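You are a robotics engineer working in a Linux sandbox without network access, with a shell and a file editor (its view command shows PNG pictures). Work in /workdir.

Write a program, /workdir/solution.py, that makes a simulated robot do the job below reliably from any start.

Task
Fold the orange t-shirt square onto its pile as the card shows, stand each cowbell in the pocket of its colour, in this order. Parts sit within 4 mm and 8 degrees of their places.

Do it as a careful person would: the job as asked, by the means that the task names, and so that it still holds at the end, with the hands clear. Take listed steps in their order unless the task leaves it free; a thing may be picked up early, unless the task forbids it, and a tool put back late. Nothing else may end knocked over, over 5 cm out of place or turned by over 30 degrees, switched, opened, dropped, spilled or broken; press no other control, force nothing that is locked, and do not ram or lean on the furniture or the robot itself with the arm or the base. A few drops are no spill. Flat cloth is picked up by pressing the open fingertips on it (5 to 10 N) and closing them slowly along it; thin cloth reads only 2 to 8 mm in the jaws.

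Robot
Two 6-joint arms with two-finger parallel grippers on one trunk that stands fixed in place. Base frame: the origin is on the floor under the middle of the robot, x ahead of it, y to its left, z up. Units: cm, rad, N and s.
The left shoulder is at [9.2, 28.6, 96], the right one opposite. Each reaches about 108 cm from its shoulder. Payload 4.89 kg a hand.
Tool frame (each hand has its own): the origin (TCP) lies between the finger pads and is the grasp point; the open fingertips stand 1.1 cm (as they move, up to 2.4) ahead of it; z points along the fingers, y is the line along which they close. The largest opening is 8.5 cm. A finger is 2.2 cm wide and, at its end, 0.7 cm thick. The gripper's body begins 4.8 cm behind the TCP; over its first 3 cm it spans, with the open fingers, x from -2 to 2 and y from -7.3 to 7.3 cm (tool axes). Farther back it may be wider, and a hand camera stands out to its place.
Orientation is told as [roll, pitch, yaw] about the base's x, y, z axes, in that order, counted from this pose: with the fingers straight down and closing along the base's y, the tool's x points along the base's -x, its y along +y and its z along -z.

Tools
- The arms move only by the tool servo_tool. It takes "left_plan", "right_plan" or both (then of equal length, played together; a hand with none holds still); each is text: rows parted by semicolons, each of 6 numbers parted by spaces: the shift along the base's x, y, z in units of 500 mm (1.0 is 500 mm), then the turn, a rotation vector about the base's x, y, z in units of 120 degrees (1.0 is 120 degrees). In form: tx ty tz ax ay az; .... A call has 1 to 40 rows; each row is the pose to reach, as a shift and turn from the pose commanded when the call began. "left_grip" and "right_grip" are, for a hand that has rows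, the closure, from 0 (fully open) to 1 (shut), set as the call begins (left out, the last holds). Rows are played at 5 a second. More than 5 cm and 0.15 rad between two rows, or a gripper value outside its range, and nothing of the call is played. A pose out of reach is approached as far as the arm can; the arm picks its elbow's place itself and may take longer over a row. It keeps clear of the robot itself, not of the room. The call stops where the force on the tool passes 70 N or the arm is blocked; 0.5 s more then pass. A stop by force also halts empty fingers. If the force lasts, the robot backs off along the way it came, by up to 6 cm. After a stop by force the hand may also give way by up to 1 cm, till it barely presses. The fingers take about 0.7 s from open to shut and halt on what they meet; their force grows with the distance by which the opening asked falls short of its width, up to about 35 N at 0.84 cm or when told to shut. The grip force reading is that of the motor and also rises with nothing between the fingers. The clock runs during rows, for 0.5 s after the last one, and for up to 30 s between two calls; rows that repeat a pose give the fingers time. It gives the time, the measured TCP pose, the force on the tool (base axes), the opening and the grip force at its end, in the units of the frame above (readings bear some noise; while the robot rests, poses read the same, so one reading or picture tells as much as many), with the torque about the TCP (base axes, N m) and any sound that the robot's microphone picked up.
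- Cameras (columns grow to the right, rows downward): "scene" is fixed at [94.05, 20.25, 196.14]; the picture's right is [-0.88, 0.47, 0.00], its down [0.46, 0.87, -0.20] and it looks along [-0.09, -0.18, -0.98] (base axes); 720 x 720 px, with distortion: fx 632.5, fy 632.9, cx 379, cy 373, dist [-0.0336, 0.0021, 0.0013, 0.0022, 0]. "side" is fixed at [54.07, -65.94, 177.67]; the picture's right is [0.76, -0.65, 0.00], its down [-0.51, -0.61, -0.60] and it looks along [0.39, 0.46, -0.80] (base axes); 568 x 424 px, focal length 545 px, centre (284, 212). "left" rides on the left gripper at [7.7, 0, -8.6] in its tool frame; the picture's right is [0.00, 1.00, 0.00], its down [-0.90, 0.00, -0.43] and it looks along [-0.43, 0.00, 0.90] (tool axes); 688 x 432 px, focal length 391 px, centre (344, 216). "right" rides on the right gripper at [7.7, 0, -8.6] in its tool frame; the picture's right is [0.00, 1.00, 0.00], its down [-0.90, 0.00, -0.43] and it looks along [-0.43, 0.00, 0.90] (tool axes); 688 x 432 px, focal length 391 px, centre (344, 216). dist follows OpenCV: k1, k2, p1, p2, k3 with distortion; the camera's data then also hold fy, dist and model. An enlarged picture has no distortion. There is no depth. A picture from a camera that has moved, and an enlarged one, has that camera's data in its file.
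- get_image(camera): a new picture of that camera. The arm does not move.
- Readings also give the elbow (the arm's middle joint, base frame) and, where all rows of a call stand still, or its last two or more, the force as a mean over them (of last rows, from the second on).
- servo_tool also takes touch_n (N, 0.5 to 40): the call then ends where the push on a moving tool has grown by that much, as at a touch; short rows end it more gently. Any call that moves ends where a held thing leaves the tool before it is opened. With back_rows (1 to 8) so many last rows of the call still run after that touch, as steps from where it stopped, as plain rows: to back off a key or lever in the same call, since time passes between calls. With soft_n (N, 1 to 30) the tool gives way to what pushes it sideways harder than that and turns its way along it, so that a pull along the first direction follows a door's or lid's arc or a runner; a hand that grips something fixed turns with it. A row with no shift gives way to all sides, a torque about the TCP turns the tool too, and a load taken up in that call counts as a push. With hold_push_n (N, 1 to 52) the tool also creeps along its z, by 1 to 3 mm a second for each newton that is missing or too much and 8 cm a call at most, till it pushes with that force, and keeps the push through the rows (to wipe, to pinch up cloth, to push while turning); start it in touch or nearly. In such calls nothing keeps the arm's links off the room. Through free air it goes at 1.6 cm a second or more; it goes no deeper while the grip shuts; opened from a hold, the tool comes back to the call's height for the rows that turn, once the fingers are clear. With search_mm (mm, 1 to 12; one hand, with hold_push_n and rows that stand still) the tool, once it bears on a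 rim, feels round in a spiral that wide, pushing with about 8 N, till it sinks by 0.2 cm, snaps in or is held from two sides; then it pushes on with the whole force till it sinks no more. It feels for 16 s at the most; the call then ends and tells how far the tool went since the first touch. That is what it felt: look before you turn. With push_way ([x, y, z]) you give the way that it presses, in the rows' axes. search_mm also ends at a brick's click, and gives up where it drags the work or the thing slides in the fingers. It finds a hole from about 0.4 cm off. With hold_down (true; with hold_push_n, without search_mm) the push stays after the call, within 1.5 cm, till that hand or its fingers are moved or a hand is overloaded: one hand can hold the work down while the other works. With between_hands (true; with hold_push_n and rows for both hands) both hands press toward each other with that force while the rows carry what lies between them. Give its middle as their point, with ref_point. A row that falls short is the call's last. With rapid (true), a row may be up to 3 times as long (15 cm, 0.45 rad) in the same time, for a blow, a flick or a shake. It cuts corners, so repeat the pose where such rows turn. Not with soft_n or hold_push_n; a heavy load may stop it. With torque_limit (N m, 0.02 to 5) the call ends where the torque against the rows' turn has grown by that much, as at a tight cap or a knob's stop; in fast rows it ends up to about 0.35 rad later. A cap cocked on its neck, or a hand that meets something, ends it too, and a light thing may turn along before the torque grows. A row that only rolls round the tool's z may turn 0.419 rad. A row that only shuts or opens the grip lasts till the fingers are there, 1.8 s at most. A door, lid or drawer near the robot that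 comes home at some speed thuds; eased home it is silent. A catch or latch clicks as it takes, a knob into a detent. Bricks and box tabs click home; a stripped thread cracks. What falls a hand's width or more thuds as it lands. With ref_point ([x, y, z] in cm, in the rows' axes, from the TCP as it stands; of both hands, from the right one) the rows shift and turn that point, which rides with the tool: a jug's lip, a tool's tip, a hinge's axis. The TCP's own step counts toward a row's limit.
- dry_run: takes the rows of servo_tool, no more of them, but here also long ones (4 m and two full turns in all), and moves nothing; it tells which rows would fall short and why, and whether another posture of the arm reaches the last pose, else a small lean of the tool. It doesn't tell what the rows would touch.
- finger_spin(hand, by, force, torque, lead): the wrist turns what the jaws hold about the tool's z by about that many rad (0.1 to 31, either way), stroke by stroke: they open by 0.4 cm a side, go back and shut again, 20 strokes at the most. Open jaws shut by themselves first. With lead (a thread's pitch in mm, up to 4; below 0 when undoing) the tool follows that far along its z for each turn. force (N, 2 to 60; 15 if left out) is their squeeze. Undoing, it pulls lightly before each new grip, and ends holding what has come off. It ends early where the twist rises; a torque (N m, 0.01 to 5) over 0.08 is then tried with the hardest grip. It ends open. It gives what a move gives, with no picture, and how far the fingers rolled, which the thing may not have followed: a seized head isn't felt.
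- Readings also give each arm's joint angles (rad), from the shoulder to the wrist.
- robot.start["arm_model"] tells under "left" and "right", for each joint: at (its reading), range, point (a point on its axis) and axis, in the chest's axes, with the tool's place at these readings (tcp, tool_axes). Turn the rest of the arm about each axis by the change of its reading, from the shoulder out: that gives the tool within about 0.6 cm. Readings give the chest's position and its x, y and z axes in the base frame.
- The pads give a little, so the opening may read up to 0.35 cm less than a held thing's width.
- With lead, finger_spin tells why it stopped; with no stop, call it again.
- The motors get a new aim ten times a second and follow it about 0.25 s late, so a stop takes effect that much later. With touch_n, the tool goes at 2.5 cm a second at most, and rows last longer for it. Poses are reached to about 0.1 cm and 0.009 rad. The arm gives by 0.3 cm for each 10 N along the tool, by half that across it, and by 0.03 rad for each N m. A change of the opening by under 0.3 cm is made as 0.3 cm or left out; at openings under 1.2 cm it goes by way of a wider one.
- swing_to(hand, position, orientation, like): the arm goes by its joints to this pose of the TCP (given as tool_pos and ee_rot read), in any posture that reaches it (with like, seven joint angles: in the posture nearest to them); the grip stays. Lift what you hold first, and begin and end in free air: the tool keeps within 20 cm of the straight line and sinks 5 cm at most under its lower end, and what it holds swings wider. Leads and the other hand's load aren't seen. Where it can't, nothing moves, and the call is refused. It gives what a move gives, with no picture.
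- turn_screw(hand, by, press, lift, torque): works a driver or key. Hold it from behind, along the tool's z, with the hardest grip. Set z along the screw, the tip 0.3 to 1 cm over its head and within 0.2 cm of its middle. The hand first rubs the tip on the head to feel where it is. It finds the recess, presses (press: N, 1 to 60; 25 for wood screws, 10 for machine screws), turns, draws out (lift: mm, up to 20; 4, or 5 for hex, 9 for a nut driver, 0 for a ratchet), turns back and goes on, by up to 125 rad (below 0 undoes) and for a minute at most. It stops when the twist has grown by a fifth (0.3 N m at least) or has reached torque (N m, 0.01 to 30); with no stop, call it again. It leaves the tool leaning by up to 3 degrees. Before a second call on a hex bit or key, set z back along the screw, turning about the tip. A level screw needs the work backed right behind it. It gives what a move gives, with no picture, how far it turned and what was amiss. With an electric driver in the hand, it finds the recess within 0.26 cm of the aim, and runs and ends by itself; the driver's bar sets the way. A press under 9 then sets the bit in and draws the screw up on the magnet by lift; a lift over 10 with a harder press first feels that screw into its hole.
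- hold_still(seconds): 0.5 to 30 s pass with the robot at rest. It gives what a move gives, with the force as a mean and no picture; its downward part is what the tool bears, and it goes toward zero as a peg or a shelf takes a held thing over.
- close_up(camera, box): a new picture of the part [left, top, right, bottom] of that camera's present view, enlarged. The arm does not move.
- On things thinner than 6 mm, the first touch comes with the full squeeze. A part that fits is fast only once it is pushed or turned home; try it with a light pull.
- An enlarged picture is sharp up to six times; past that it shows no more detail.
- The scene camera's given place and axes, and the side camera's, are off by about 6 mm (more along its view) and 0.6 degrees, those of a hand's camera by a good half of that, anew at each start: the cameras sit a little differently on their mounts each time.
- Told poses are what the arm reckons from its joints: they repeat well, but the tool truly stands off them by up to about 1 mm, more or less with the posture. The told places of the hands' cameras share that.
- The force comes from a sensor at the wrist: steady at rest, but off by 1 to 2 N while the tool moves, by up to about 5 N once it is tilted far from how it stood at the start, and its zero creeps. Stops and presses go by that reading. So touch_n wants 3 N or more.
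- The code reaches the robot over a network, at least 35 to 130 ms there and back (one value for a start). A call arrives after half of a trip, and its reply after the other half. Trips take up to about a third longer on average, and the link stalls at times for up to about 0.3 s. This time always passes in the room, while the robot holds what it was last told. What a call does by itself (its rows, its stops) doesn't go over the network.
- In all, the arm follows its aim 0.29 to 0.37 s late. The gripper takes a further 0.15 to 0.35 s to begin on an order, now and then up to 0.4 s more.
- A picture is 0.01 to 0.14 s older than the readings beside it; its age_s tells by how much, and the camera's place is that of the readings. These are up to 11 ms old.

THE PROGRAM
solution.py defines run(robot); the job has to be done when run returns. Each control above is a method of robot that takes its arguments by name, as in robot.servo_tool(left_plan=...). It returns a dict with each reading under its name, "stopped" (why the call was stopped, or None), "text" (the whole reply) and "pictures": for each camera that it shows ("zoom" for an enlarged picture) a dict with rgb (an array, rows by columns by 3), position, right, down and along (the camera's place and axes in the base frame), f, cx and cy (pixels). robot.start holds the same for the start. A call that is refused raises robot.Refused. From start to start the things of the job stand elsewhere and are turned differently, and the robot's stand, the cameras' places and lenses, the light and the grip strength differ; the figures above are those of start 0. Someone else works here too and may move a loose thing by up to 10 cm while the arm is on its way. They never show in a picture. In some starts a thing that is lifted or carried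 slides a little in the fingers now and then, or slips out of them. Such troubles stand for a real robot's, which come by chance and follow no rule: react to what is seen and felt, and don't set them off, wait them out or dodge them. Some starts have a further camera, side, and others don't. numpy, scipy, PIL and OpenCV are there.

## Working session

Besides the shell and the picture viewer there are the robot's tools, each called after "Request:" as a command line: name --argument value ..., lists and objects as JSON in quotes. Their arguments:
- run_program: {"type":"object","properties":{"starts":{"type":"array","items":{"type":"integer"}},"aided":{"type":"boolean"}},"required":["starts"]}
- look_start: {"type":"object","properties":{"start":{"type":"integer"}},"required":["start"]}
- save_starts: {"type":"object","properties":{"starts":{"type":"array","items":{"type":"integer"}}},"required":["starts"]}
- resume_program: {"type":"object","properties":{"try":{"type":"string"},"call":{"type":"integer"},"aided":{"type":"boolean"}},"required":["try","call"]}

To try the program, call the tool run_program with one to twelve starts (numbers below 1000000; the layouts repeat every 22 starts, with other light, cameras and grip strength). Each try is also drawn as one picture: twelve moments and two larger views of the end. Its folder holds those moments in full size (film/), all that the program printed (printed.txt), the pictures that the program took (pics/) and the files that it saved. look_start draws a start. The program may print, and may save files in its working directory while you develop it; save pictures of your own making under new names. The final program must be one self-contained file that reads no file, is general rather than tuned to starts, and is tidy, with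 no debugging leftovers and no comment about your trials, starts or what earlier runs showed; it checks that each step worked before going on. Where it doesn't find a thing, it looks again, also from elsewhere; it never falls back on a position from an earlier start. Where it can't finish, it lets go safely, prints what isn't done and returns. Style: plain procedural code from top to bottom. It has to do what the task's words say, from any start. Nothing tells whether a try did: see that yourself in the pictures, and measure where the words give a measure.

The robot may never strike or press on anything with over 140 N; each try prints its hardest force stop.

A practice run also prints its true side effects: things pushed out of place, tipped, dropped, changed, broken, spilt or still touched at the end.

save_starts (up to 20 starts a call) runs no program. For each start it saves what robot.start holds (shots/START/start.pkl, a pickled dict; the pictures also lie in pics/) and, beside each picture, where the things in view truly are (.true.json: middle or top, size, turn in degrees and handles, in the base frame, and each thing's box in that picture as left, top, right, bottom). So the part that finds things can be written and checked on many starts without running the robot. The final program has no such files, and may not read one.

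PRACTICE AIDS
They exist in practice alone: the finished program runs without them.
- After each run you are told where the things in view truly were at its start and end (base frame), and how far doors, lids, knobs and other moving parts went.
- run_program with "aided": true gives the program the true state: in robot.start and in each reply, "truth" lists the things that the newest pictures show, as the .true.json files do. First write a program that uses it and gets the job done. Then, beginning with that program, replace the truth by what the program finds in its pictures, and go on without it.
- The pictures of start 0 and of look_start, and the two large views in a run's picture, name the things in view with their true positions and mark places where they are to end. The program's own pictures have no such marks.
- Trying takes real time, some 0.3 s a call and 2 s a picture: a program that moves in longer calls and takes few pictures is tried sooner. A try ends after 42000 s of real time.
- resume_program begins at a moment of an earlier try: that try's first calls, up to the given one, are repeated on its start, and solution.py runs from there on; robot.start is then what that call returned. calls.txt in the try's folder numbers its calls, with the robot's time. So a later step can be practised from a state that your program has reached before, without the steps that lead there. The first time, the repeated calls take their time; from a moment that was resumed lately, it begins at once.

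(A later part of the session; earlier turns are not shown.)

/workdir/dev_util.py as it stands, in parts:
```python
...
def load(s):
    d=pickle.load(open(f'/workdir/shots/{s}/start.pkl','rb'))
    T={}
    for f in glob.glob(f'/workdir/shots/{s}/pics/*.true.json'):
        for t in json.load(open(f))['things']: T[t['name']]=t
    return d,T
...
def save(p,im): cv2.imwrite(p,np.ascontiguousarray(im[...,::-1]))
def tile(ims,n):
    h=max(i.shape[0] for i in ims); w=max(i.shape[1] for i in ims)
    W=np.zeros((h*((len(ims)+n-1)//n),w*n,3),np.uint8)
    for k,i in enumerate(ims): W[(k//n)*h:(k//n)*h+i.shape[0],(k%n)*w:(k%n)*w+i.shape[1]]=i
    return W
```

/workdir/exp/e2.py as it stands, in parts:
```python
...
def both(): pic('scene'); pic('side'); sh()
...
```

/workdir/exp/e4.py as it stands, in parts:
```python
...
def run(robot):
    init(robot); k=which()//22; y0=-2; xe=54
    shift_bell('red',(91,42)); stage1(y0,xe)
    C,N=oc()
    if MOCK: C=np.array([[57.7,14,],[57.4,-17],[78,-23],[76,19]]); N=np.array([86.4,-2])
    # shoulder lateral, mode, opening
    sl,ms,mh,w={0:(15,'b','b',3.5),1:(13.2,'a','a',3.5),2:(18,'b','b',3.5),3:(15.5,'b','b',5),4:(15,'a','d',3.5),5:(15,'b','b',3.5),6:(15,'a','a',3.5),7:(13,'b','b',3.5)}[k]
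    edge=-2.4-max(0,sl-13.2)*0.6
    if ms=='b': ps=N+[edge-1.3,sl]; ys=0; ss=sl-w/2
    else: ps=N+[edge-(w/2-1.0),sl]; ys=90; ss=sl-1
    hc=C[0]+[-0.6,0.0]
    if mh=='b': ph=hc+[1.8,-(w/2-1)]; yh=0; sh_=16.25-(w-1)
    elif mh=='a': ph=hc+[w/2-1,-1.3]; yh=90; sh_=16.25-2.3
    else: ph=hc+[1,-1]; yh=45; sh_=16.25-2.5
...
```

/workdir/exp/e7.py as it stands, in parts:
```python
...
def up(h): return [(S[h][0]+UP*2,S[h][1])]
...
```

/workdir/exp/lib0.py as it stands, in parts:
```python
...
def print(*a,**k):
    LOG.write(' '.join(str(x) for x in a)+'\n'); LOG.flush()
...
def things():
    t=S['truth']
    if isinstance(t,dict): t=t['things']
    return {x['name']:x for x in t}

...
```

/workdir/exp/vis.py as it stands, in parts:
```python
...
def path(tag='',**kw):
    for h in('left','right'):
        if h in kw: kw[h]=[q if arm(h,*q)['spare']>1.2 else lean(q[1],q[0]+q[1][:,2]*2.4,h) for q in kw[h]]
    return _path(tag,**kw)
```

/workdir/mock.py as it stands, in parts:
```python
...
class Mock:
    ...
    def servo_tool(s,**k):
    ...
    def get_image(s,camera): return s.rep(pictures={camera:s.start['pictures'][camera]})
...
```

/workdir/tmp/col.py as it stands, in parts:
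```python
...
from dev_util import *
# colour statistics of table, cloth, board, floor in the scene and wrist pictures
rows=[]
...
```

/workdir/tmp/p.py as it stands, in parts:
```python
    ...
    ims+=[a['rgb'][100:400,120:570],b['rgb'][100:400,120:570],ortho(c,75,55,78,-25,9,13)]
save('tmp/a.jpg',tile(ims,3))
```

```bash
cd /workdir && cat > src/a_base.py <<'E'
"""Folds the orange t-shirt onto its pile, then stands each cowbell in its pocket.

All places are in the table's frame, in cm: the origin is the front left corner of
the top, x runs away from the robot, y to the left (so the table lies at y < 0) and
z up. Angles are in degrees. A pose is a pair of TCP position and rotation matrix.
"""
import cv2
import numpy as np
from scipy.spatial.transform import Rotation

HANDS = ("left", "right")
SIDE = {"left": 1.0, "right": -1.0}
UP = np.array([0.0, 0.0, 1.0])
FINGERS_DOWN = np.diag([-1.0, 1.0, -1.0])
OPEN = 8.5
TRAVEL_HEIGHT = 17.0

TABLE_TOP = 74.0
TABLE_DEPTH, TABLE_WIDTH, TABLE_RIM = 70.0, 120.0, 1.8

# Colours as (log red/green, log blue/green), counted from those of the table top.
CHROMA = {"table": (0.0, 0.0), "cloth": (0.82, -0.70), "wood": (0.52, -0.58), "gold": (0.45, -1.25),
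          "red": (1.40, -0.27), "green": (-0.55, -0.70), "blue": (-0.38, 0.48)}

# What the program knows: the robot, its last reply, the table's frame, the commanded
# poses, each camera's corrections and the places of the things.
state = {}


class Trouble(Exception):
    """A step has failed in a way that the program cannot mend."""


# ---------------------------------------------------------------- geometry

def heading(angle):
    return np.array([np.cos(np.radians(angle)), np.sin(np.radians(angle))])


def bearing(vector):
    return np.degrees(np.arctan2(vector[1], vector[0]))


def wrap(angle, period=360.0):
    return (angle + period / 2) % period - period / 2


def about_z(angle):
    return Rotation.from_euler("z", angle, degrees=True).as_matrix()


def leaning(angle, toward):
    """The rotation that swings fingers pointing down by this angle toward a bearing."""
    axis = np.array([*heading(toward - 90), 0.0])
    return Rotation.from_rotvec(axis * np.radians(angle)).as_matrix()


def grip_turn(yaw, lean=0.0):
    """Fingers closing across the bearing yaw and leaning toward it, so both tips stay level."""
    return leaning(lean, yaw) @ about_z(yaw) @ FINGERS_DOWN


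def tips_ahead(width):
    """How far the fingertips stand ahead of the TCP at this opening."""
    return np.sqrt(32.5 - (width / 2 - 0.6) ** 2) - 3.27


def tips_at(place, height, turn, width=0.0):
    """The pose that has the fingertips at this place and height."""
    return np.array([place[0], place[1], height]) - turn[:, 2] * tips_ahead(width), turn


def tips_of(pose, width=0.0):
    return pose[0] + pose[1][:, 2] * tips_ahead(width)


def shifted(pose, shift):
    return pose[0] + shift, pose[1]


def to_segment(points, start, end):
    """Distance of each point from a line segment."""
    along = end - start
    share = np.clip((points - start) @ along / max(along @ along, 1e-9), 0, 1)
    return np.linalg.norm(points - start - share[..., None] * along, axis=-1)


def to_rectangle(points, middle, yaw, half):
    """Distance of each point from a rectangle; negative inside."""
    local = np.abs((points - middle) @ np.stack([heading(yaw), heading(yaw + 90)], 1)) - half
    return np.linalg.norm(np.maximum(local, 0), axis=-1) + np.minimum(local.max(-1), 0)


# ---------------------------------------------------------------- the arms

def posture(hand, pose):
    """The reach to spare (cm), the wrist's roll and the arm's bearing at a pose."""
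    position, turn = pose
    wrist = position - 24.2 * turn[:, 2] - state["shoulder"][hand]
    arm = bearing(wrist) + SIDE[hand] * np.degrees(np.arcsin(min(1, 13.4 / np.hypot(*wrist[:2]))))
    link = np.cross(turn[:, 2], [*heading(arm + 90), 0])
    link /= np.linalg.norm(link)
    joint = wrist - 10 * link
    spare = 81.65 - np.hypot(joint[:2] @ heading(arm), joint[2])
    return spare, bearing([-turn[:, 0] @ link, -turn[:, 1] @ link]), arm


def reaches(hand, pose, margin=1.0):
    spare, roll, _ = posture(hand, pose)
    return spare > margin and abs(roll) < 168


def within_reach(hand, pose):
    """The pose, leaned outward about the fingertips as far as the arm's length demands."""
    tips = tips_of(pose)
    outward = bearing(tips - state["shoulder"][hand])
    for lean in range(0, 60, 2):
        leaned = tips_at(tips, tips[2], leaning(lean, outward) @ pose[1])
        if posture(hand, leaned)[0] > 0.8:
            break
    return leaned


def unrolled(hand, pose):
    """A pose as position, lean vector and a yaw that is continuous over the wrist's range."""
    fingers = pose[1][:, 2]
    lean, toward = np.degrees(np.arccos(np.clip(-fingers[2], -1, 1))), bearing(fingers)
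    yaw = bearing((leaning(lean, toward).T @ pose[1] @ FINGERS_DOWN)[:, 0])
    _, roll, arm = posture(hand, pose)
    return np.array([*pose[0], *(lean * heading(toward)), arm + roll + wrap(yaw - arm - roll)])


def rolled(numbers):
    lean = numbers[3:5]
    return numbers[:3], leaning(np.linalg.norm(lean), bearing(lean)) @ about_z(numbers[5]) @ FINGERS_DOWN


def measured(hand):
    reply = state["reply"]
    turn = Rotation.from_euler("xyz", reply[hand + "_ee_rot"]).as_matrix() @ FINGERS_DOWN
    return state["axes"].T @ (reply[hand + "_tool_pos"] - state["origin"]), state["axes"].T @ turn


def opening(hand):
    return state["reply"][hand + "_gripper_width"]


def push_up(hand):
    return state["reply"][hand + "_contact_force"][2]


def play(rows, widths=None, **options):
    """Plays poses row by row, for one hand or both. Tells whether they ran to their end."""
    for hand, width in (widths or {}).items():
        options[hand + "_grip"] = float(np.clip(1 - width / OPEN, 0, 1))
    for first in range(0, len(next(iter(rows.values()))), 40):
        for hand, poses in rows.items():
            position, turn = state["aim"][hand]
            options[hand + "_plan"] = "; ".join(
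                " ".join("%.5f" % value for value in (
                    *state["axes"] @ (p - position) / 50,
                    *state["axes"] @ Rotation.from_matrix(r @ turn.T).as_rotvec() / np.radians(120)))
                for p, r in poses[first:first + 40])
            state["aim"][hand] = poses[first:first + 40][-1]
        reply = state["reply"] = state["robot"].servo_tool(**options)
        astray = any(np.linalg.norm(measured(hand)[0] - state["aim"][hand][0]) > 1.5 for hand in rows)
        if reply["stopped"] or astray or "hold_push_n" in options:
            state["aim"].update({hand: measured(hand) for hand in rows})
            if reply["stopped"] or (astray and "hold_push_n" not in options):
                return False
    return True


def move(ways, widths=None, step=4.5, hold=0, **options):
    """Takes one hand or both through lists of poses; the hands pass their n-th poses together."""
    rows = {hand: [] for hand in ways}
    here = {hand: unrolled(hand, state["aim"][hand]) for hand in ways}
    for index in range(max(len(way) for way in ways.values())):
        there = {hand: unrolled(hand, within_reach(hand, way[min(index, len(way) - 1)]))
                 for hand, way in ways.items()}
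        gaps = [there[hand] - here[hand] for hand in ways]
        count = int(np.ceil(max(0.5, *(np.linalg.norm(gap[:3]) / step for gap in gaps),
                                *((np.linalg.norm(gap[3:5]) + abs(gap[5])) / 8.3 for gap in gaps))))
        for hand, gap in zip(ways, gaps):
            rows[hand] += [rolled(here[hand] + gap * (k + 1) / count) for k in range(count)]
        here = there
    return play({hand: poses + poses[-1:] * hold for hand, poses in rows.items()}, widths, **options)


def set_fingers(widths, rows=2):
    return play({hand: [state["aim"][hand]] * rows for hand in widths}, widths)


def raised(pose):
    return shifted(pose, UP * max(0.0, TRAVEL_HEIGHT - tips_of(pose)[2]))


def travel(goals, widths=None, hold=1):
    """Takes empty hands to poses: up, across above all things, and down."""
    low = {hand: [raised(state["aim"][hand])] for hand in goals if tips_of(state["aim"][hand])[2] < 9}
    if low and widths:
        move(low)
    for _ in range(2):
        if move({hand: [raised(state["aim"][hand]), raised(goal), goal] for hand, goal in goals.items()},
                widths, hold=hold):
            return
    raise Trouble("an arm cannot get to where it is needed")


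def resting(hand):
    """A pose in front of the hand's own shoulder, clear of the other arm."""
    forward = bearing(state["axes"][0])
    return tips_at(state["shoulder"][hand][:2] + 44 * heading(forward + 12 * SIDE[hand]), 27, grip_turn(forward))

E
cat > src/b_see.py <<'E'

# ---------------------------------------------------------------- pictures

def in_table_frame(picture, hand=None):
    """A picture's data in the table's frame; a hand camera's place gets its correction."""
    shot = dict(picture, hand=hand)
    for name in ("right", "down", "along"):
        shot[name] = state["axes"].T @ picture[name]
    shot["position"] = state["axes"].T @ (picture["position"] - state["origin"])
    if hand:
        across = np.stack([shot["right"], shot["down"], shot["along"]], 1)
        shot["position"] = shot["position"] + across @ state["mount"][hand]
    return shot


def take(camera):
    picture = state["robot"].get_image(camera=camera)["pictures"][camera]
    return dict(in_table_frame(picture, camera if camera in HANDS else None), camera=camera)


def pixels(shot, points):
    """Where points fall in a picture, as column and row."""
    ray = points - shot["position"]
    depth = np.maximum(ray @ shot["along"], 1e-3)
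    x, y = np.clip(ray @ shot["right"] / depth, -3, 3), np.clip(ray @ shot["down"] / depth, -3, 3)
    if shot.get("dist") is not None:
        k1, k2, p1, p2, k3 = shot["dist"]
        r2 = x * x + y * y
        gain = 1 + k1 * r2 + k2 * r2 ** 2 + k3 * r2 ** 3
        x, y = x * gain + 2 * p1 * x * y + p2 * (r2 + 2 * x * x), y * gain + p1 * (r2 + 2 * y * y) + 2 * p2 * x * y
    return np.stack([shot["f"] * x + shot["cx"] - 0.5, shot.get("fy", shot["f"]) * y + shot["cy"] - 0.5], -1)


def plan_view(shot, middle, half, height=0.0, scale=6):
    """A picture redrawn as a map of the plane at this height; x runs down the rows, y along the columns."""
    half = np.broadcast_to(half, 2)
    axes = [middle[i] - half[i] + np.arange(int(2 * half[i] * scale) + 1) / scale for i in (0, 1)]
    places = np.stack(np.meshgrid(*axes, indexing="ij"), -1)
    where = pixels(shot, np.dstack([places, np.full(places.shape[:2], height)])).astype(np.float32)
    clear = np.ones(shot["rgb"].shape[:2], np.uint8)
    if shot["hand"]:
        for side in (-1, 1):
            fingers = np.array([(0.28, 0.25), (0.32, 0.13), (0.44, 0.13), (0.72, 0.38), (1.0, 0.44), (1.0, 0.6), (0.42, 0.6)])
            cv2.fillPoly(clear, [(fingers * (side, 1) * shot["f"] + (shot["cx"], shot["cy"])).astype(np.int32)], 0)
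    rgb = cv2.remap(cv2.GaussianBlur(shot["rgb"], (0, 0), 0.8), where, None, cv2.INTER_LINEAR)
    logs = np.log(rgb.astype(np.float32) + 3)
    return {"rgb": rgb, "places": places, "scale": scale, "light": logs.mean(-1),
            "seen": cv2.remap(clear, where, None, cv2.INTER_NEAREST) > 0,
            "chroma": logs[..., ::2] - logs[..., 1:2] - state["tint"].get(shot["camera"], 0.0)}


def note_tint(shot, middle, half):
    """Takes the table top, the bluest large thing in view, as a camera's colour reference."""
    state["tint"].pop(shot["camera"], None)
    view = plan_view(shot, middle, half, scale=2)
    chroma = view["chroma"][view["seen"] & (view["light"] > np.log(45))]
    blueness = 2 * chroma[:, 1] - chroma[:, 0]
    low, high = np.percentile(blueness, [85, 96])
    tint = np.median(chroma[(blueness > low) & (blueness < high)], 0)
    state["tint"][shot["camera"]] = np.median(chroma[np.linalg.norm(chroma - tint, axis=1) < 0.15], 0)


def opened(mask, size):
    disc = cv2.getStructuringElement(cv2.MORPH_ELLIPSE, (int(size) | 1, int(size) | 1))
    return cv2.morphologyEx(mask.astype(np.uint8), cv2.MORPH_OPEN, disc) > 0


def grown(mask, size):
    disc = cv2.getStructuringElement(cv2.MORPH_ELLIPSE, (int(size) | 1, int(size) | 1))
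    return cv2.dilate(mask.astype(np.uint8), disc) > 0


def blobs(mask, least):
    """The connected parts of a mask with at least so many pixels, largest first."""
    _, labels, stats, _ = cv2.connectedComponentsWithStats(mask.astype(np.uint8))
    return [labels == i + 1 for i in np.argsort(-stats[1:, 4]) if stats[i + 1, 4] >= least]


def look_pose(hand, place, distance, slant=15.0, yaw=None):
    """A pose whose camera sees the place from this distance, in the picture's free upper half."""
    if yaw is None:
        yaw = bearing(place - state["shoulder"][hand][:2])
    for slant in np.arange(slant, 60, 3):
        turn = grip_turn(yaw, slant - 17)
        eye = np.array([*(place - distance * np.sin(np.radians(slant)) * heading(yaw)),
                        distance * np.cos(np.radians(slant))])
        pose = eye - turn @ (7.7, 0, -8.6), turn
        if posture(hand, pose)[0] > 1.5:
            break
    return pose


def look(hand, place, distance, slant=15.0, yaw=None):
    travel({hand: look_pose(hand, np.asarray(place, float), distance, slant, yaw)}, {hand: OPEN})
    return take(hand)


# ---------------------------------------------------------------- the table

def table_edges(view):
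    """Points where the table's blue top meets something of the colour of its wooden rim."""
    top = view["seen"] & (np.linalg.norm(view["chroma"], axis=-1) < 0.2) & (view["light"] > np.log(30))
    parts = blobs(opened(top, 1.5 * view["scale"]), 300 * view["scale"] ** 2)
    if not parts:
        raise Trouble("the table is not to be seen")
    top = np.any(parts, 0)
    warm = view["seen"] & (view["chroma"][..., 0] > 0.35)
    return view["places"][top], view["places"][grown(top, 3) & ~top & grown(warm, view["scale"] + 3)]


def strongest_line(offsets, low, high):
    """The offset within a range at which most of the points line up."""
    counts, bins = np.histogram(offsets, np.arange(low, high, 0.25))
    best = bins[np.argmax(np.convolve(counts, np.ones(3), "same"))] + 0.125
    near = offsets[np.abs(offsets - best) < 0.6]
    return (near.mean() if len(near) else best), len(near)


def set_frame(corner, angle):
    state["origin"], state["axes"] = np.array([*corner, TABLE_TOP]), about_z(angle)
    state["shoulder"] = {hand: state["axes"].T @ ((6.0, 42.0 * SIDE[hand], 96.0) - state["origin"]) for hand in HANDS}
    state["aim"] = {hand: measured(hand) for hand in HANDS}


def find_table(picture):
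    """Sets the frame from the scene camera's picture: the table's direction, front edge and left end."""
    set_frame((0.0, 0.0), 0.0)
    shot = dict(in_table_frame(picture), camera="scene")
    note_tint(shot, (85, -15), (55, 75))
    top, edges = table_edges(plan_view(shot, (90, -15), (75, 115), scale=3))

    def sharpness(angle):
        return sum(np.sum(np.histogram(edges @ heading(angle + turn), np.arange(-220, 220, 0.7))[0] ** 2.0)
                   for turn in (0, 90))

    angle = max(np.arange(0, 90, 0.25), key=sharpness)
    angle += min((0, 90), key=lambda turn: np.ptp(np.percentile(top @ heading(angle + turn), [1, 99])))
    if top.mean(0) @ heading(angle) < 0:
        angle -= 180
    deep, left = heading(angle), heading(angle + 90)
    front, end = np.percentile(top @ deep, 3), np.percentile(top @ left, 98)
    front = strongest_line(edges @ deep, front - 9, front + 4)[0] - TABLE_RIM
    end = strongest_line(edges @ left, end - 4, end + 12)[0] + TABLE_RIM
    set_frame(front * deep + end * left, angle)

E
cat > tmp/t_table.py <<'E'
import sys,time; sys.path.insert(0,'/workdir')
from dev_util import load,tile,save
G={}; exec(open('src/a_base.py').read()+open('src/b_see.py').read(),G); globals().update(G)
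ims=[]
for s in range(40):
    d,T=load(s); state.clear(); state.update(reply=d,tint={},mount={h:np.zeros(3) for h in HANDS}); t=time.time()
    find_table(d['pictures']['scene'])
    print(s,s%22,np.round(state['origin'][:2],1),round(bearing(state['axes'][:,0]),2),np.round(state['tint']['scene'],2),round(time.time()-t,2),{h:np.round(state['shoulder'][h][:2]) for h in HANDS})
    v=plan_view(dict(in_table_frame(d['pictures']['scene']),camera='scene'),(32,-60),(42,68),scale=2.6); o=v['rgb'][::-1,::-1].copy()
    P=lambda x,y:(int((8-y)*2.6),int((74-x)*2.6))
    cv2.rectangle(o,P(0,0),P(70,-120),(255,0,255),1); cv2.putText(o,str(s),(4,18),0,.7,(255,255,0),2); ims.append(o)
save('tmp/a.jpg',tile(ims,5))
E
python3 tmp/t_table.py
```

```text
0 0 [62.7 48.5] -0.25 [-0.11 -0.04] 0.13 {'left': array([-57.,  -7.]), 'right': array([-56., -91.])}
1 1 [37.3 39.4] -0.5 [-0.14 -0.02] 0.1 {'left': array([-31.,   2.]), 'right': array([-31., -82.])}
2 2 [19.9 37.8] 0.25 [-0.17 -0.05] 0.09 {'left': array([-14.,   4.]), 'right': array([-14., -80.])}
3 3 [-4.2 50.9] 44.5 [-0.11 -0.04] 0.11 {'left': array([  1., -14.]), 'right': array([-58., -73.])}
4 4 [68.2 43.1] 0.0 [-0.14  0.02] 0.1 {'left': array([-62.,  -1.]), 'right': array([-62., -85.])}
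5 5 [52.9 59.5] 0.0 [-0.16 -0.01] 0.09 {'left': array([-47., -17.]), 'right': array([ -47., -101.])}
6 6 [52.8 50.2] 0.25 [-0.13 -0.02] 0.09 {'left': array([-47.,  -8.]), 'right': array([-47., -92.])}
7 7 [57.1 43.5] 0.0 [-0.19  0.03] 0.09 {'left': array([-51.,  -1.]), 'right': array([-51., -85.])}
8 8 [51.5 37.8] 0.0 [-0.14 -0.04] 0.09 {'left': array([-46.,   4.]), 'right': array([-46., -80.])}
9 9 [66.9 42.9] 0.0 [-0.16  0.02] 0.09 {'left': array([-61.,  -1.]), 'right': array([-61., -85.])}
10 10 [52.6 28.4] 0.5 [-0.13 -0.02] 0.11 {'left': array([-46.,  14.]), 'right': array([-47., -70.])}
11 11 [52.4 39.8] 0.25 [-0.12 -0.04] 0.1 {'left': array([-46.,   2.]), 'right': array([-47., -82.])}
12 12 [53.  29.5] -0.5 [-0.13 -0.02] 0.09 {'left': array([-47.,  12.]), 'right': array([-46., -72.])}
13 13 [22.6 14.6] 45.25 [-0.17  0.  ] 0.09 {'left': array([ 8., 31.]), 'right': array([-52., -28.])}
14 14 [16.6 58.4] 45.0 [-0.13 -0.03] 0.09 {'left': array([-19.,  -4.]), 'right': array([-79., -64.])}
15 15 [18.1 39.7] -0.5 [-0.16  0.05] 0.09 {'left': array([-12.,   2.]), 'right': array([-11., -82.])}
16 16 [ 21.3 -38.6] 45.0 [-0.17 -0.02] 0.09 {'left': array([46., 68.]), 'right': array([-13.,   8.])}
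17 17 [18.  30.5] 45.0 [-0.17 -0.02] 0.09 {'left': array([-0., 17.]), 'right': array([-60., -43.])}
18 18 [20.  90.1] 0.0 [-0.15 -0.03] 0.09 {'left': array([-14., -48.]), 'right': array([ -14., -132.])}
19 19 [67.6 32.5] -0.75 [-0.15 -0.05] 0.09 {'left': array([-62.,   9.]), 'right': array([-61., -75.])}
20 20 [30.1 38.8] -0.5 [-0.14  0.01] 0.09 {'left': array([-24.,   3.]), 'right': array([-23., -81.])}
21 21 [35.5 48. ] 0.0 [-0.14 -0.02] 0.09 {'left': array([-30.,  -6.]), 'right': array([-30., -90.])}
22 0 [62.  50.2] 0.0 [-0.19 -0.03] 0.09 {'left': array([-56.,  -8.]), 'right': array([-56., -92.])}
23 1 [52.5 40.2] -1.0 [-0.15  0.  ] 0.09 {'left': array([-47.,   1.]), 'right': array([-45., -83.])}
24 2 [63.2 38.8] 0.0 [-0.14 -0.06] 0.09 {'left': array([-57.,   3.]), 'right': array([-57., -81.])}
25 3 [30.6 15.7] 45.0 [-0.16 -0.02] 0.09 {'left': array([ 1., 36.]), 'right': array([-58., -23.])}
26 4 [67.1 44.1] -0.5 [-0.18  0.  ] 0.1 {'left': array([-61.,  -3.]), 'right': array([-60., -87.])}
27 5 [52.2 58.6] -0.75 [-0.08 -0.02] 0.09 {'left': array([-46., -17.]), 'right': array([ -45., -101.])}
28 6 [25.3 47.8] 0.0 [-0.19  0.01] 0.09 {'left': array([-19.,  -6.]), 'right': array([-19., -90.])}
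29 7 [24.7 45.4] 0.25 [-0.16  0.05] 0.1 {'left': array([-19.,  -3.]), 'right': array([-19., -87.])}
30 8 [51.2 40.6] 0.75 [-0.21  0.08] 0.09 {'left': array([-45.,   2.]), 'right': array([-46., -82.])}
31 9 [67.5 43.2] 0.0 [-0.12 -0.07] 0.12 {'left': array([-62.,  -1.]), 'right': array([-62., -85.])}
32 10 [53.4 27.7] 0.25 [-0.2   0.02] 0.12 {'left': array([-47.,  15.]), 'right': array([-48., -69.])}
33 11 [51.5 38.8] 0.0 [-0.14 -0.04] 0.15 {'left': array([-45.,   3.]), 'right': array([-45., -81.])}
34 12 [53.5 28. ] 0.0 [-0.17 -0.02] 0.12 {'left': array([-48.,  14.]), 'right': array([-48., -70.])}
35 13 [25.  17.2] 44.5 [-0.14  0.06] 0.12 {'left': array([ 4., 31.]), 'right': array([-55., -29.])}
36 14 [15.2 58.8] 45.0 [-0.23  0.12] 0.12 {'left': array([-18.,  -5.]), 'right': array([-78., -65.])}
37 15 [51.7 39.8] 0.5 [-0.15 -0.02] 0.11 {'left': array([-46.,   3.]), 'right': array([-46., -81.])}
38 16 [ 23.2 -38.3] 44.25 [-0.17  0.03] 0.15 {'left': array([44., 69.]), 'right': array([-15.,   9.])}
39 17 [30.8 15.4] 45.25 [-0.16 -0.01] 0.12 {'left': array([ 1., 36.]), 'right': array([-58., -23.])}
```

View /workdir/tmp/a.jpg

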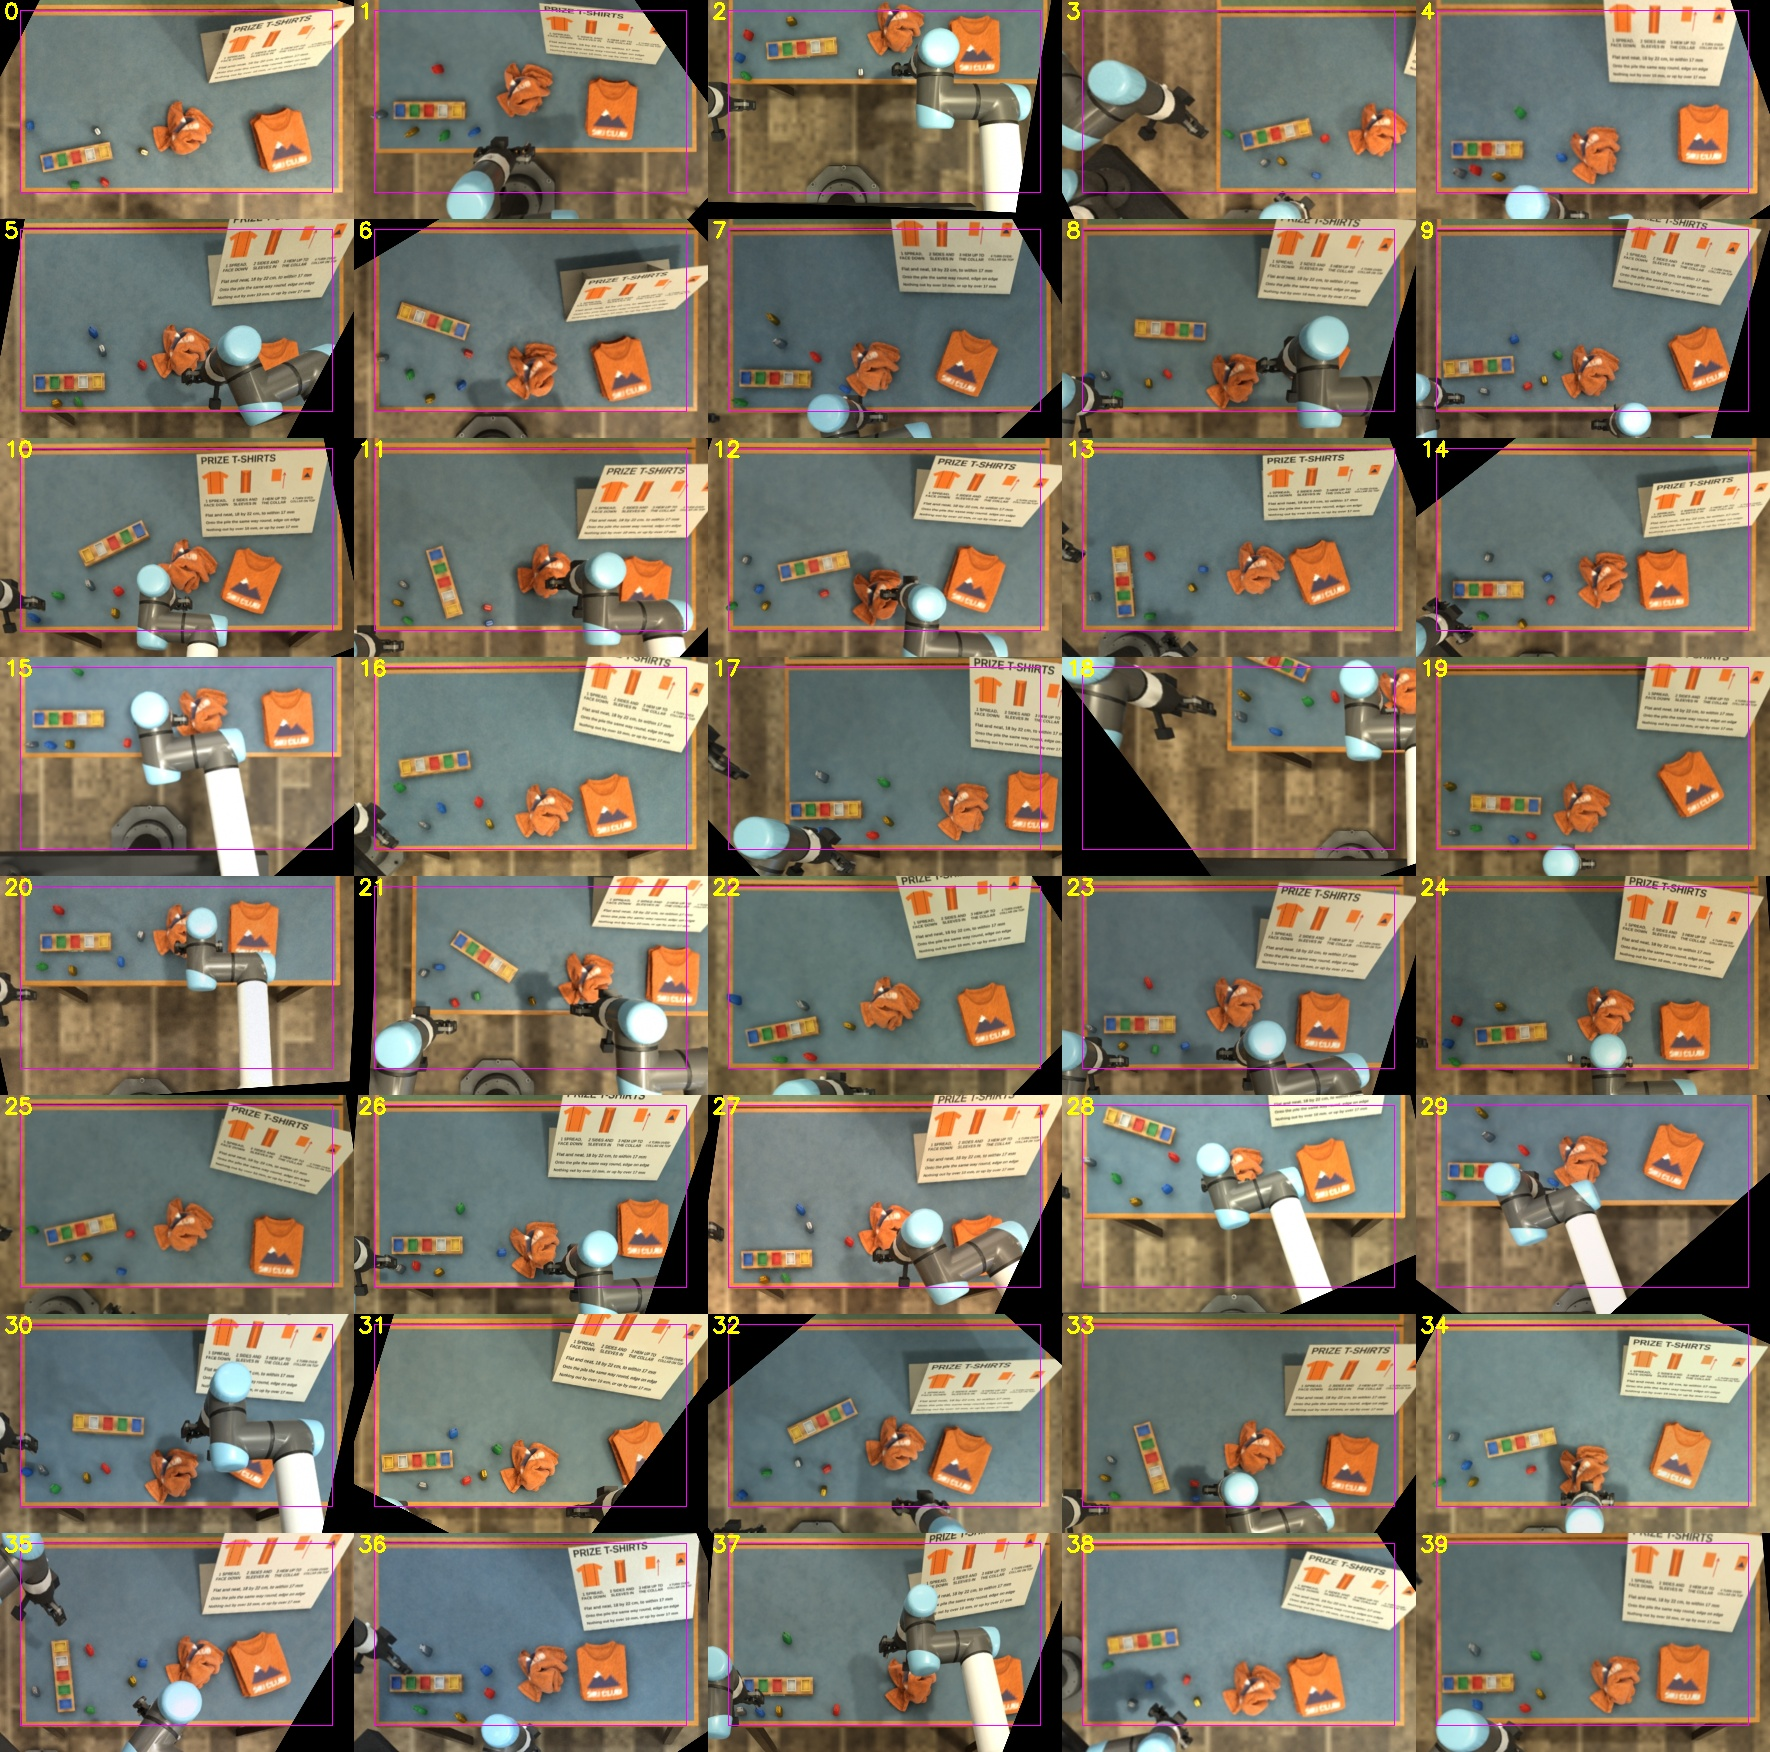

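```bash
cd /workdir && python3 - <<'E'
s=open('src/b_see.py').read()
i=s.index('def table_edges')
s=s[:i]+'''def top_and_rim(view):
    """The table's blue top, and whatever is as warm in colour as its wooden rim."""
    top = view["seen"] & (np.linalg.norm(view["chroma"], axis=-1) < 0.2) & (view["light"] > np.log(30))
    return opened(top, 1.5 * view["scale"]), view["seen"] & (view["chroma"][..., 0] > 0.3)


def table_edge(view, axis):
    """Where the table's front edge (axis 0) or left end (axis 1) lies, and how many cm of it show."""
    top, rim = top_and_rim(view)
    inward, gap = (1, -1)[axis], round(0.6 * view["scale"])
    counts = (np.roll(top, -inward * gap, axis) & np.roll(rim, inward * gap, axis)).sum(1 - axis)
    counts[:gap + 1] = counts[-gap - 1:] = 0
    best = np.argmax(counts)
    near = slice(max(best - 2 * gap, 0), best + 2 * gap + 1)
    offsets = view["places"].mean(1 - axis)[near, axis]
    return np.average(offsets, weights=counts[near] + 1e-6) - inward * TABLE_RIM, counts[best] / view["scale"]


def set_frame(corner, angle):
    state["origin"], state["axes"] = np.array([*corner, TABLE_TOP]), about_z(angle)
    state["shoulder"] = {hand: state["axes"].T @ ((6.0, 42.0 * SIDE[hand], 96.0) - state["origin"]) for hand in HANDS}
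    state["aim"] = {hand: measured(hand) for hand in HANDS}


def shift_frame(shift):
    set_frame((state["origin"] + state["axes"] @ (*shift, 0))[:2], bearing(state["axes"][:, 0]))


def find_table(picture):
    """Sets the frame roughly, from the scene camera's picture. Tells whether the table's corner was found."""
    set_frame((0.0, 0.0), 0.0)
    shot = in_table_frame(picture, "scene")
    note_tint(shot, (85, -15), (55, 75))
    view = plan_view(shot, (90, -15), (75, 115), scale=3)
    top, rim = top_and_rim(view)
    edges = view["places"][grown(top, 3) & ~top & grown(rim, 5)]

    def sharpness(angle):
        return sum(np.sum(np.histogram(edges @ heading(angle + turn), np.arange(-220, 220, 0.7))[0] ** 2.0)
                   for turn in (0, 90))

    set_frame((0.0, 0.0), max(np.arange(-40, 50, 0.25), key=sharpness))
    view = plan_view(in_table_frame(picture, "scene"), (75, -40), (70, 110), scale=4)
    (front, front_length), (end, end_length) = table_edge(view, 0), table_edge(view, 1)
    shift_frame((front, end))
    return front_length > 35 and end_length > 25

'''
s=s.replace('''def in_table_frame(picture, hand=None):
    """A picture's data in the table's frame; a hand camera's place gets its correction."""
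    shot = dict(picture, hand=hand)''','''def in_table_frame(picture, camera):
    """A picture's data in the table's frame; a hand camera's place gets its correction."""
    shot = dict(picture, camera=camera)''').replace('''    if hand:
        across''','''    if camera in state["mount"]:
        across''').replace('state["mount"][hand]','state["mount"][camera]').replace('''    picture = state["robot"].get_image(camera=camera)["pictures"][camera]
    return dict(in_table_frame(picture, camera if camera in HANDS else None), camera=camera)''','''    return in_table_frame(state["robot"].get_image(camera=camera)["pictures"][camera], camera)''').replace('if shot["hand"]:','if shot["camera"] in HANDS:')
open('src/b_see.py','w').write(s)
t=open('tmp/t_table.py').read().replace("    find_table(d['pictures']['scene'])","    ok=find_table(d['pictures']['scene'])").replace("print(s,s%22,","print(s,s%22,ok,").replace("dict(in_table_frame(d['pictures']['scene']),camera='scene')","in_table_frame(d['pictures']['scene'],'scene')").replace('P(70,-120)','P(70,-124)')
open('tmp/t_table.py','w').write(t)
E
python3 tmp/t_table.py | sort -k2 -n | cut -c1-140
```

```text
0 0 True [62.7 48.4] -0.25 [-0.11 -0.04] 0.29 {'left': array([-57.,  -7.]), 'right': array([-56., -91.])}
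22 0 True [62.  50.2] 0.0 [-0.19 -0.03] 0.18 {'left': array([-56.,  -8.]), 'right': array([-56., -92.])}
1 1 True [52.7 39.2] -0.5 [-0.14 -0.02] 0.24 {'left': array([-47.,   2.]), 'right': array([-46., -82.])}
23 1 True [52.2 39.8] -0.5 [-0.15  0.  ] 0.18 {'left': array([-46.,   2.]), 'right': array([-45., -82.])}
2 2 True [61.9 38. ] 0.25 [-0.17 -0.05] 0.22 {'left': array([-56.,   4.]), 'right': array([-56., -80.])}
24 2 True [63.2 38.6] 0.0 [-0.14 -0.06] 0.17 {'left': array([-57.,   3.]), 'right': array([-57., -81.])}
25 3 True [30.6 15.7] 45.0 [-0.16 -0.02] 0.18 {'left': array([ 1., 36.]), 'right': array([-58., -23.])}
3 3 True [31.8 14.2] 44.5 [-0.11 -0.04] 0.24 {'left': array([ 1., 38.]), 'right': array([-58., -22.])}
26 4 True [66.8 43.5] 0.25 [-0.18  0.  ] 0.17 {'left': array([-61.,  -1.]), 'right': array([-61., -85.])}
4 4 True [68.3 43. ] 0.0 [-0.14  0.02] 0.23 {'left': array([-62.,  -1.]), 'right': array([-62., -85.])}
27 5 True [52.3 58.5] -0.75 [-0.08 -0.02] 0.18 {'left': array([-46., -17.]), 'right': array([ -45., -101.])}
5 5 True [53.1 59.4] 0.0 [-0.16 -0.01] 0.22 {'left': array([-47., -17.]), 'right': array([ -47., -101.])}
28 6 True [52.3 47.8] 0.0 [-0.19  0.01] 0.18 {'left': array([-46.,  -6.]), 'right': array([-46., -90.])}
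6 6 True [52.9 50. ] 0.25 [-0.13 -0.02] 0.19 {'left': array([-47.,  -8.]), 'right': array([-47., -92.])}
29 7 True [56.3 45.3] 0.5 [-0.16  0.05] 0.17 {'left': array([-50.,  -3.]), 'right': array([-51., -87.])}
7 7 True [57.2 43.3] 0.0 [-0.19  0.03] 0.17 {'left': array([-51.,  -1.]), 'right': array([-51., -85.])}
30 8 True [51.2 40.6] 0.75 [-0.21  0.08] 0.17 {'left': array([-45.,   2.]), 'right': array([-46., -82.])}
8 8 True [51.6 37.7] 0.0 [-0.14 -0.04] 0.17 {'left': array([-46.,   4.]), 'right': array([-46., -80.])}
31 9 True [67.5 43.1] 0.0 [-0.12 -0.07] 0.17 {'left': array([-62.,  -1.]), 'right': array([-62., -85.])}
9 9 True [67.  42.8] 0.0 [-0.16  0.02] 0.17 {'left': array([-61.,  -1.]), 'right': array([-61., -85.])}
10 10 True [52.7 28.4] 0.5 [-0.13 -0.02] 0.19 {'left': array([-47.,  14.]), 'right': array([-47., -70.])}
32 10 True [53.5 27.7] 0.25 [-0.2   0.02] 0.17 {'left': array([-47.,  15.]), 'right': array([-48., -69.])}
11 11 True [52.4 39.7] 0.25 [-0.12 -0.04] 0.17 {'left': array([-46.,   3.]), 'right': array([-47., -81.])}
33 11 True [51.9 38.9] -0.25 [-0.14 -0.04] 0.17 {'left': array([-46.,   3.]), 'right': array([-46., -81.])}
12 12 True [53.  29.5] -0.5 [-0.13 -0.02] 0.21 {'left': array([-47.,  12.]), 'right': array([-46., -72.])}
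34 12 True [53.6 28. ] 0.0 [-0.17 -0.02] 0.17 {'left': array([-48.,  14.]), 'right': array([-48., -70.])}
13 13 True [22.6 14.6] 45.25 [-0.17  0.  ] 0.17 {'left': array([ 8., 31.]), 'right': array([-52., -28.])}
35 13 True [25.1 17.1] 44.5 [-0.14  0.06] 0.17 {'left': array([ 4., 31.]), 'right': array([-55., -29.])}
14 14 True [16.7 58.4] 45.0 [-0.13 -0.03] 0.17 {'left': array([-19.,  -4.]), 'right': array([-79., -63.])}
36 14 True [15.2 58.8] 45.0 [-0.23  0.12] 0.17 {'left': array([-18.,  -5.]), 'right': array([-78., -65.])}
15 15 True [53.2 39.1] 0.0 [-0.16  0.05] 0.18 {'left': array([-47.,   3.]), 'right': array([-47., -81.])}
37 15 True [51.8 39.8] 0.5 [-0.15 -0.02] 0.17 {'left': array([-46.,   3.]), 'right': array([-47., -81.])}
16 16 False [ 39.3 -20.5] 45.0 [-0.17 -0.02] 0.18 {'left': array([21., 68.]), 'right': array([-39.,   8.])}
38 16 False [ 38.1 -23.7] 44.25 [-0.17  0.03] 0.17 {'left': array([23., 69.]), 'right': array([-36.,   9.])}
17 17 True [33.3 15.2] 45.0 [-0.17 -0.02] 0.18 {'left': array([-0., 38.]), 'right': array([-60., -21.])}
39 17 True [31.8 16.3] 45.25 [-0.16 -0.01] 0.17 {'left': array([ 0., 36.]), 'right': array([-60., -23.])}
18 18 True [58.  34.5] -0.25 [-0.15 -0.03] 0.17 {'left': array([-52.,   7.]), 'right': array([-52., -77.])}
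19 19 True [67.3 32.3] -0.5 [-0.15 -0.05] 0.17 {'left': array([-61.,   9.]), 'right': array([-61., -75.])}
20 20 True [62.3 38.5] -0.5 [-0.14  0.01] 0.17 {'left': array([-56.,   3.]), 'right': array([-56., -81.])}
21 21 True [56.4 33.8] -0.25 [-0.14 -0.02] 0.17 {'left': array([-50.,   8.]), 'right': array([-50., -76.])}
```

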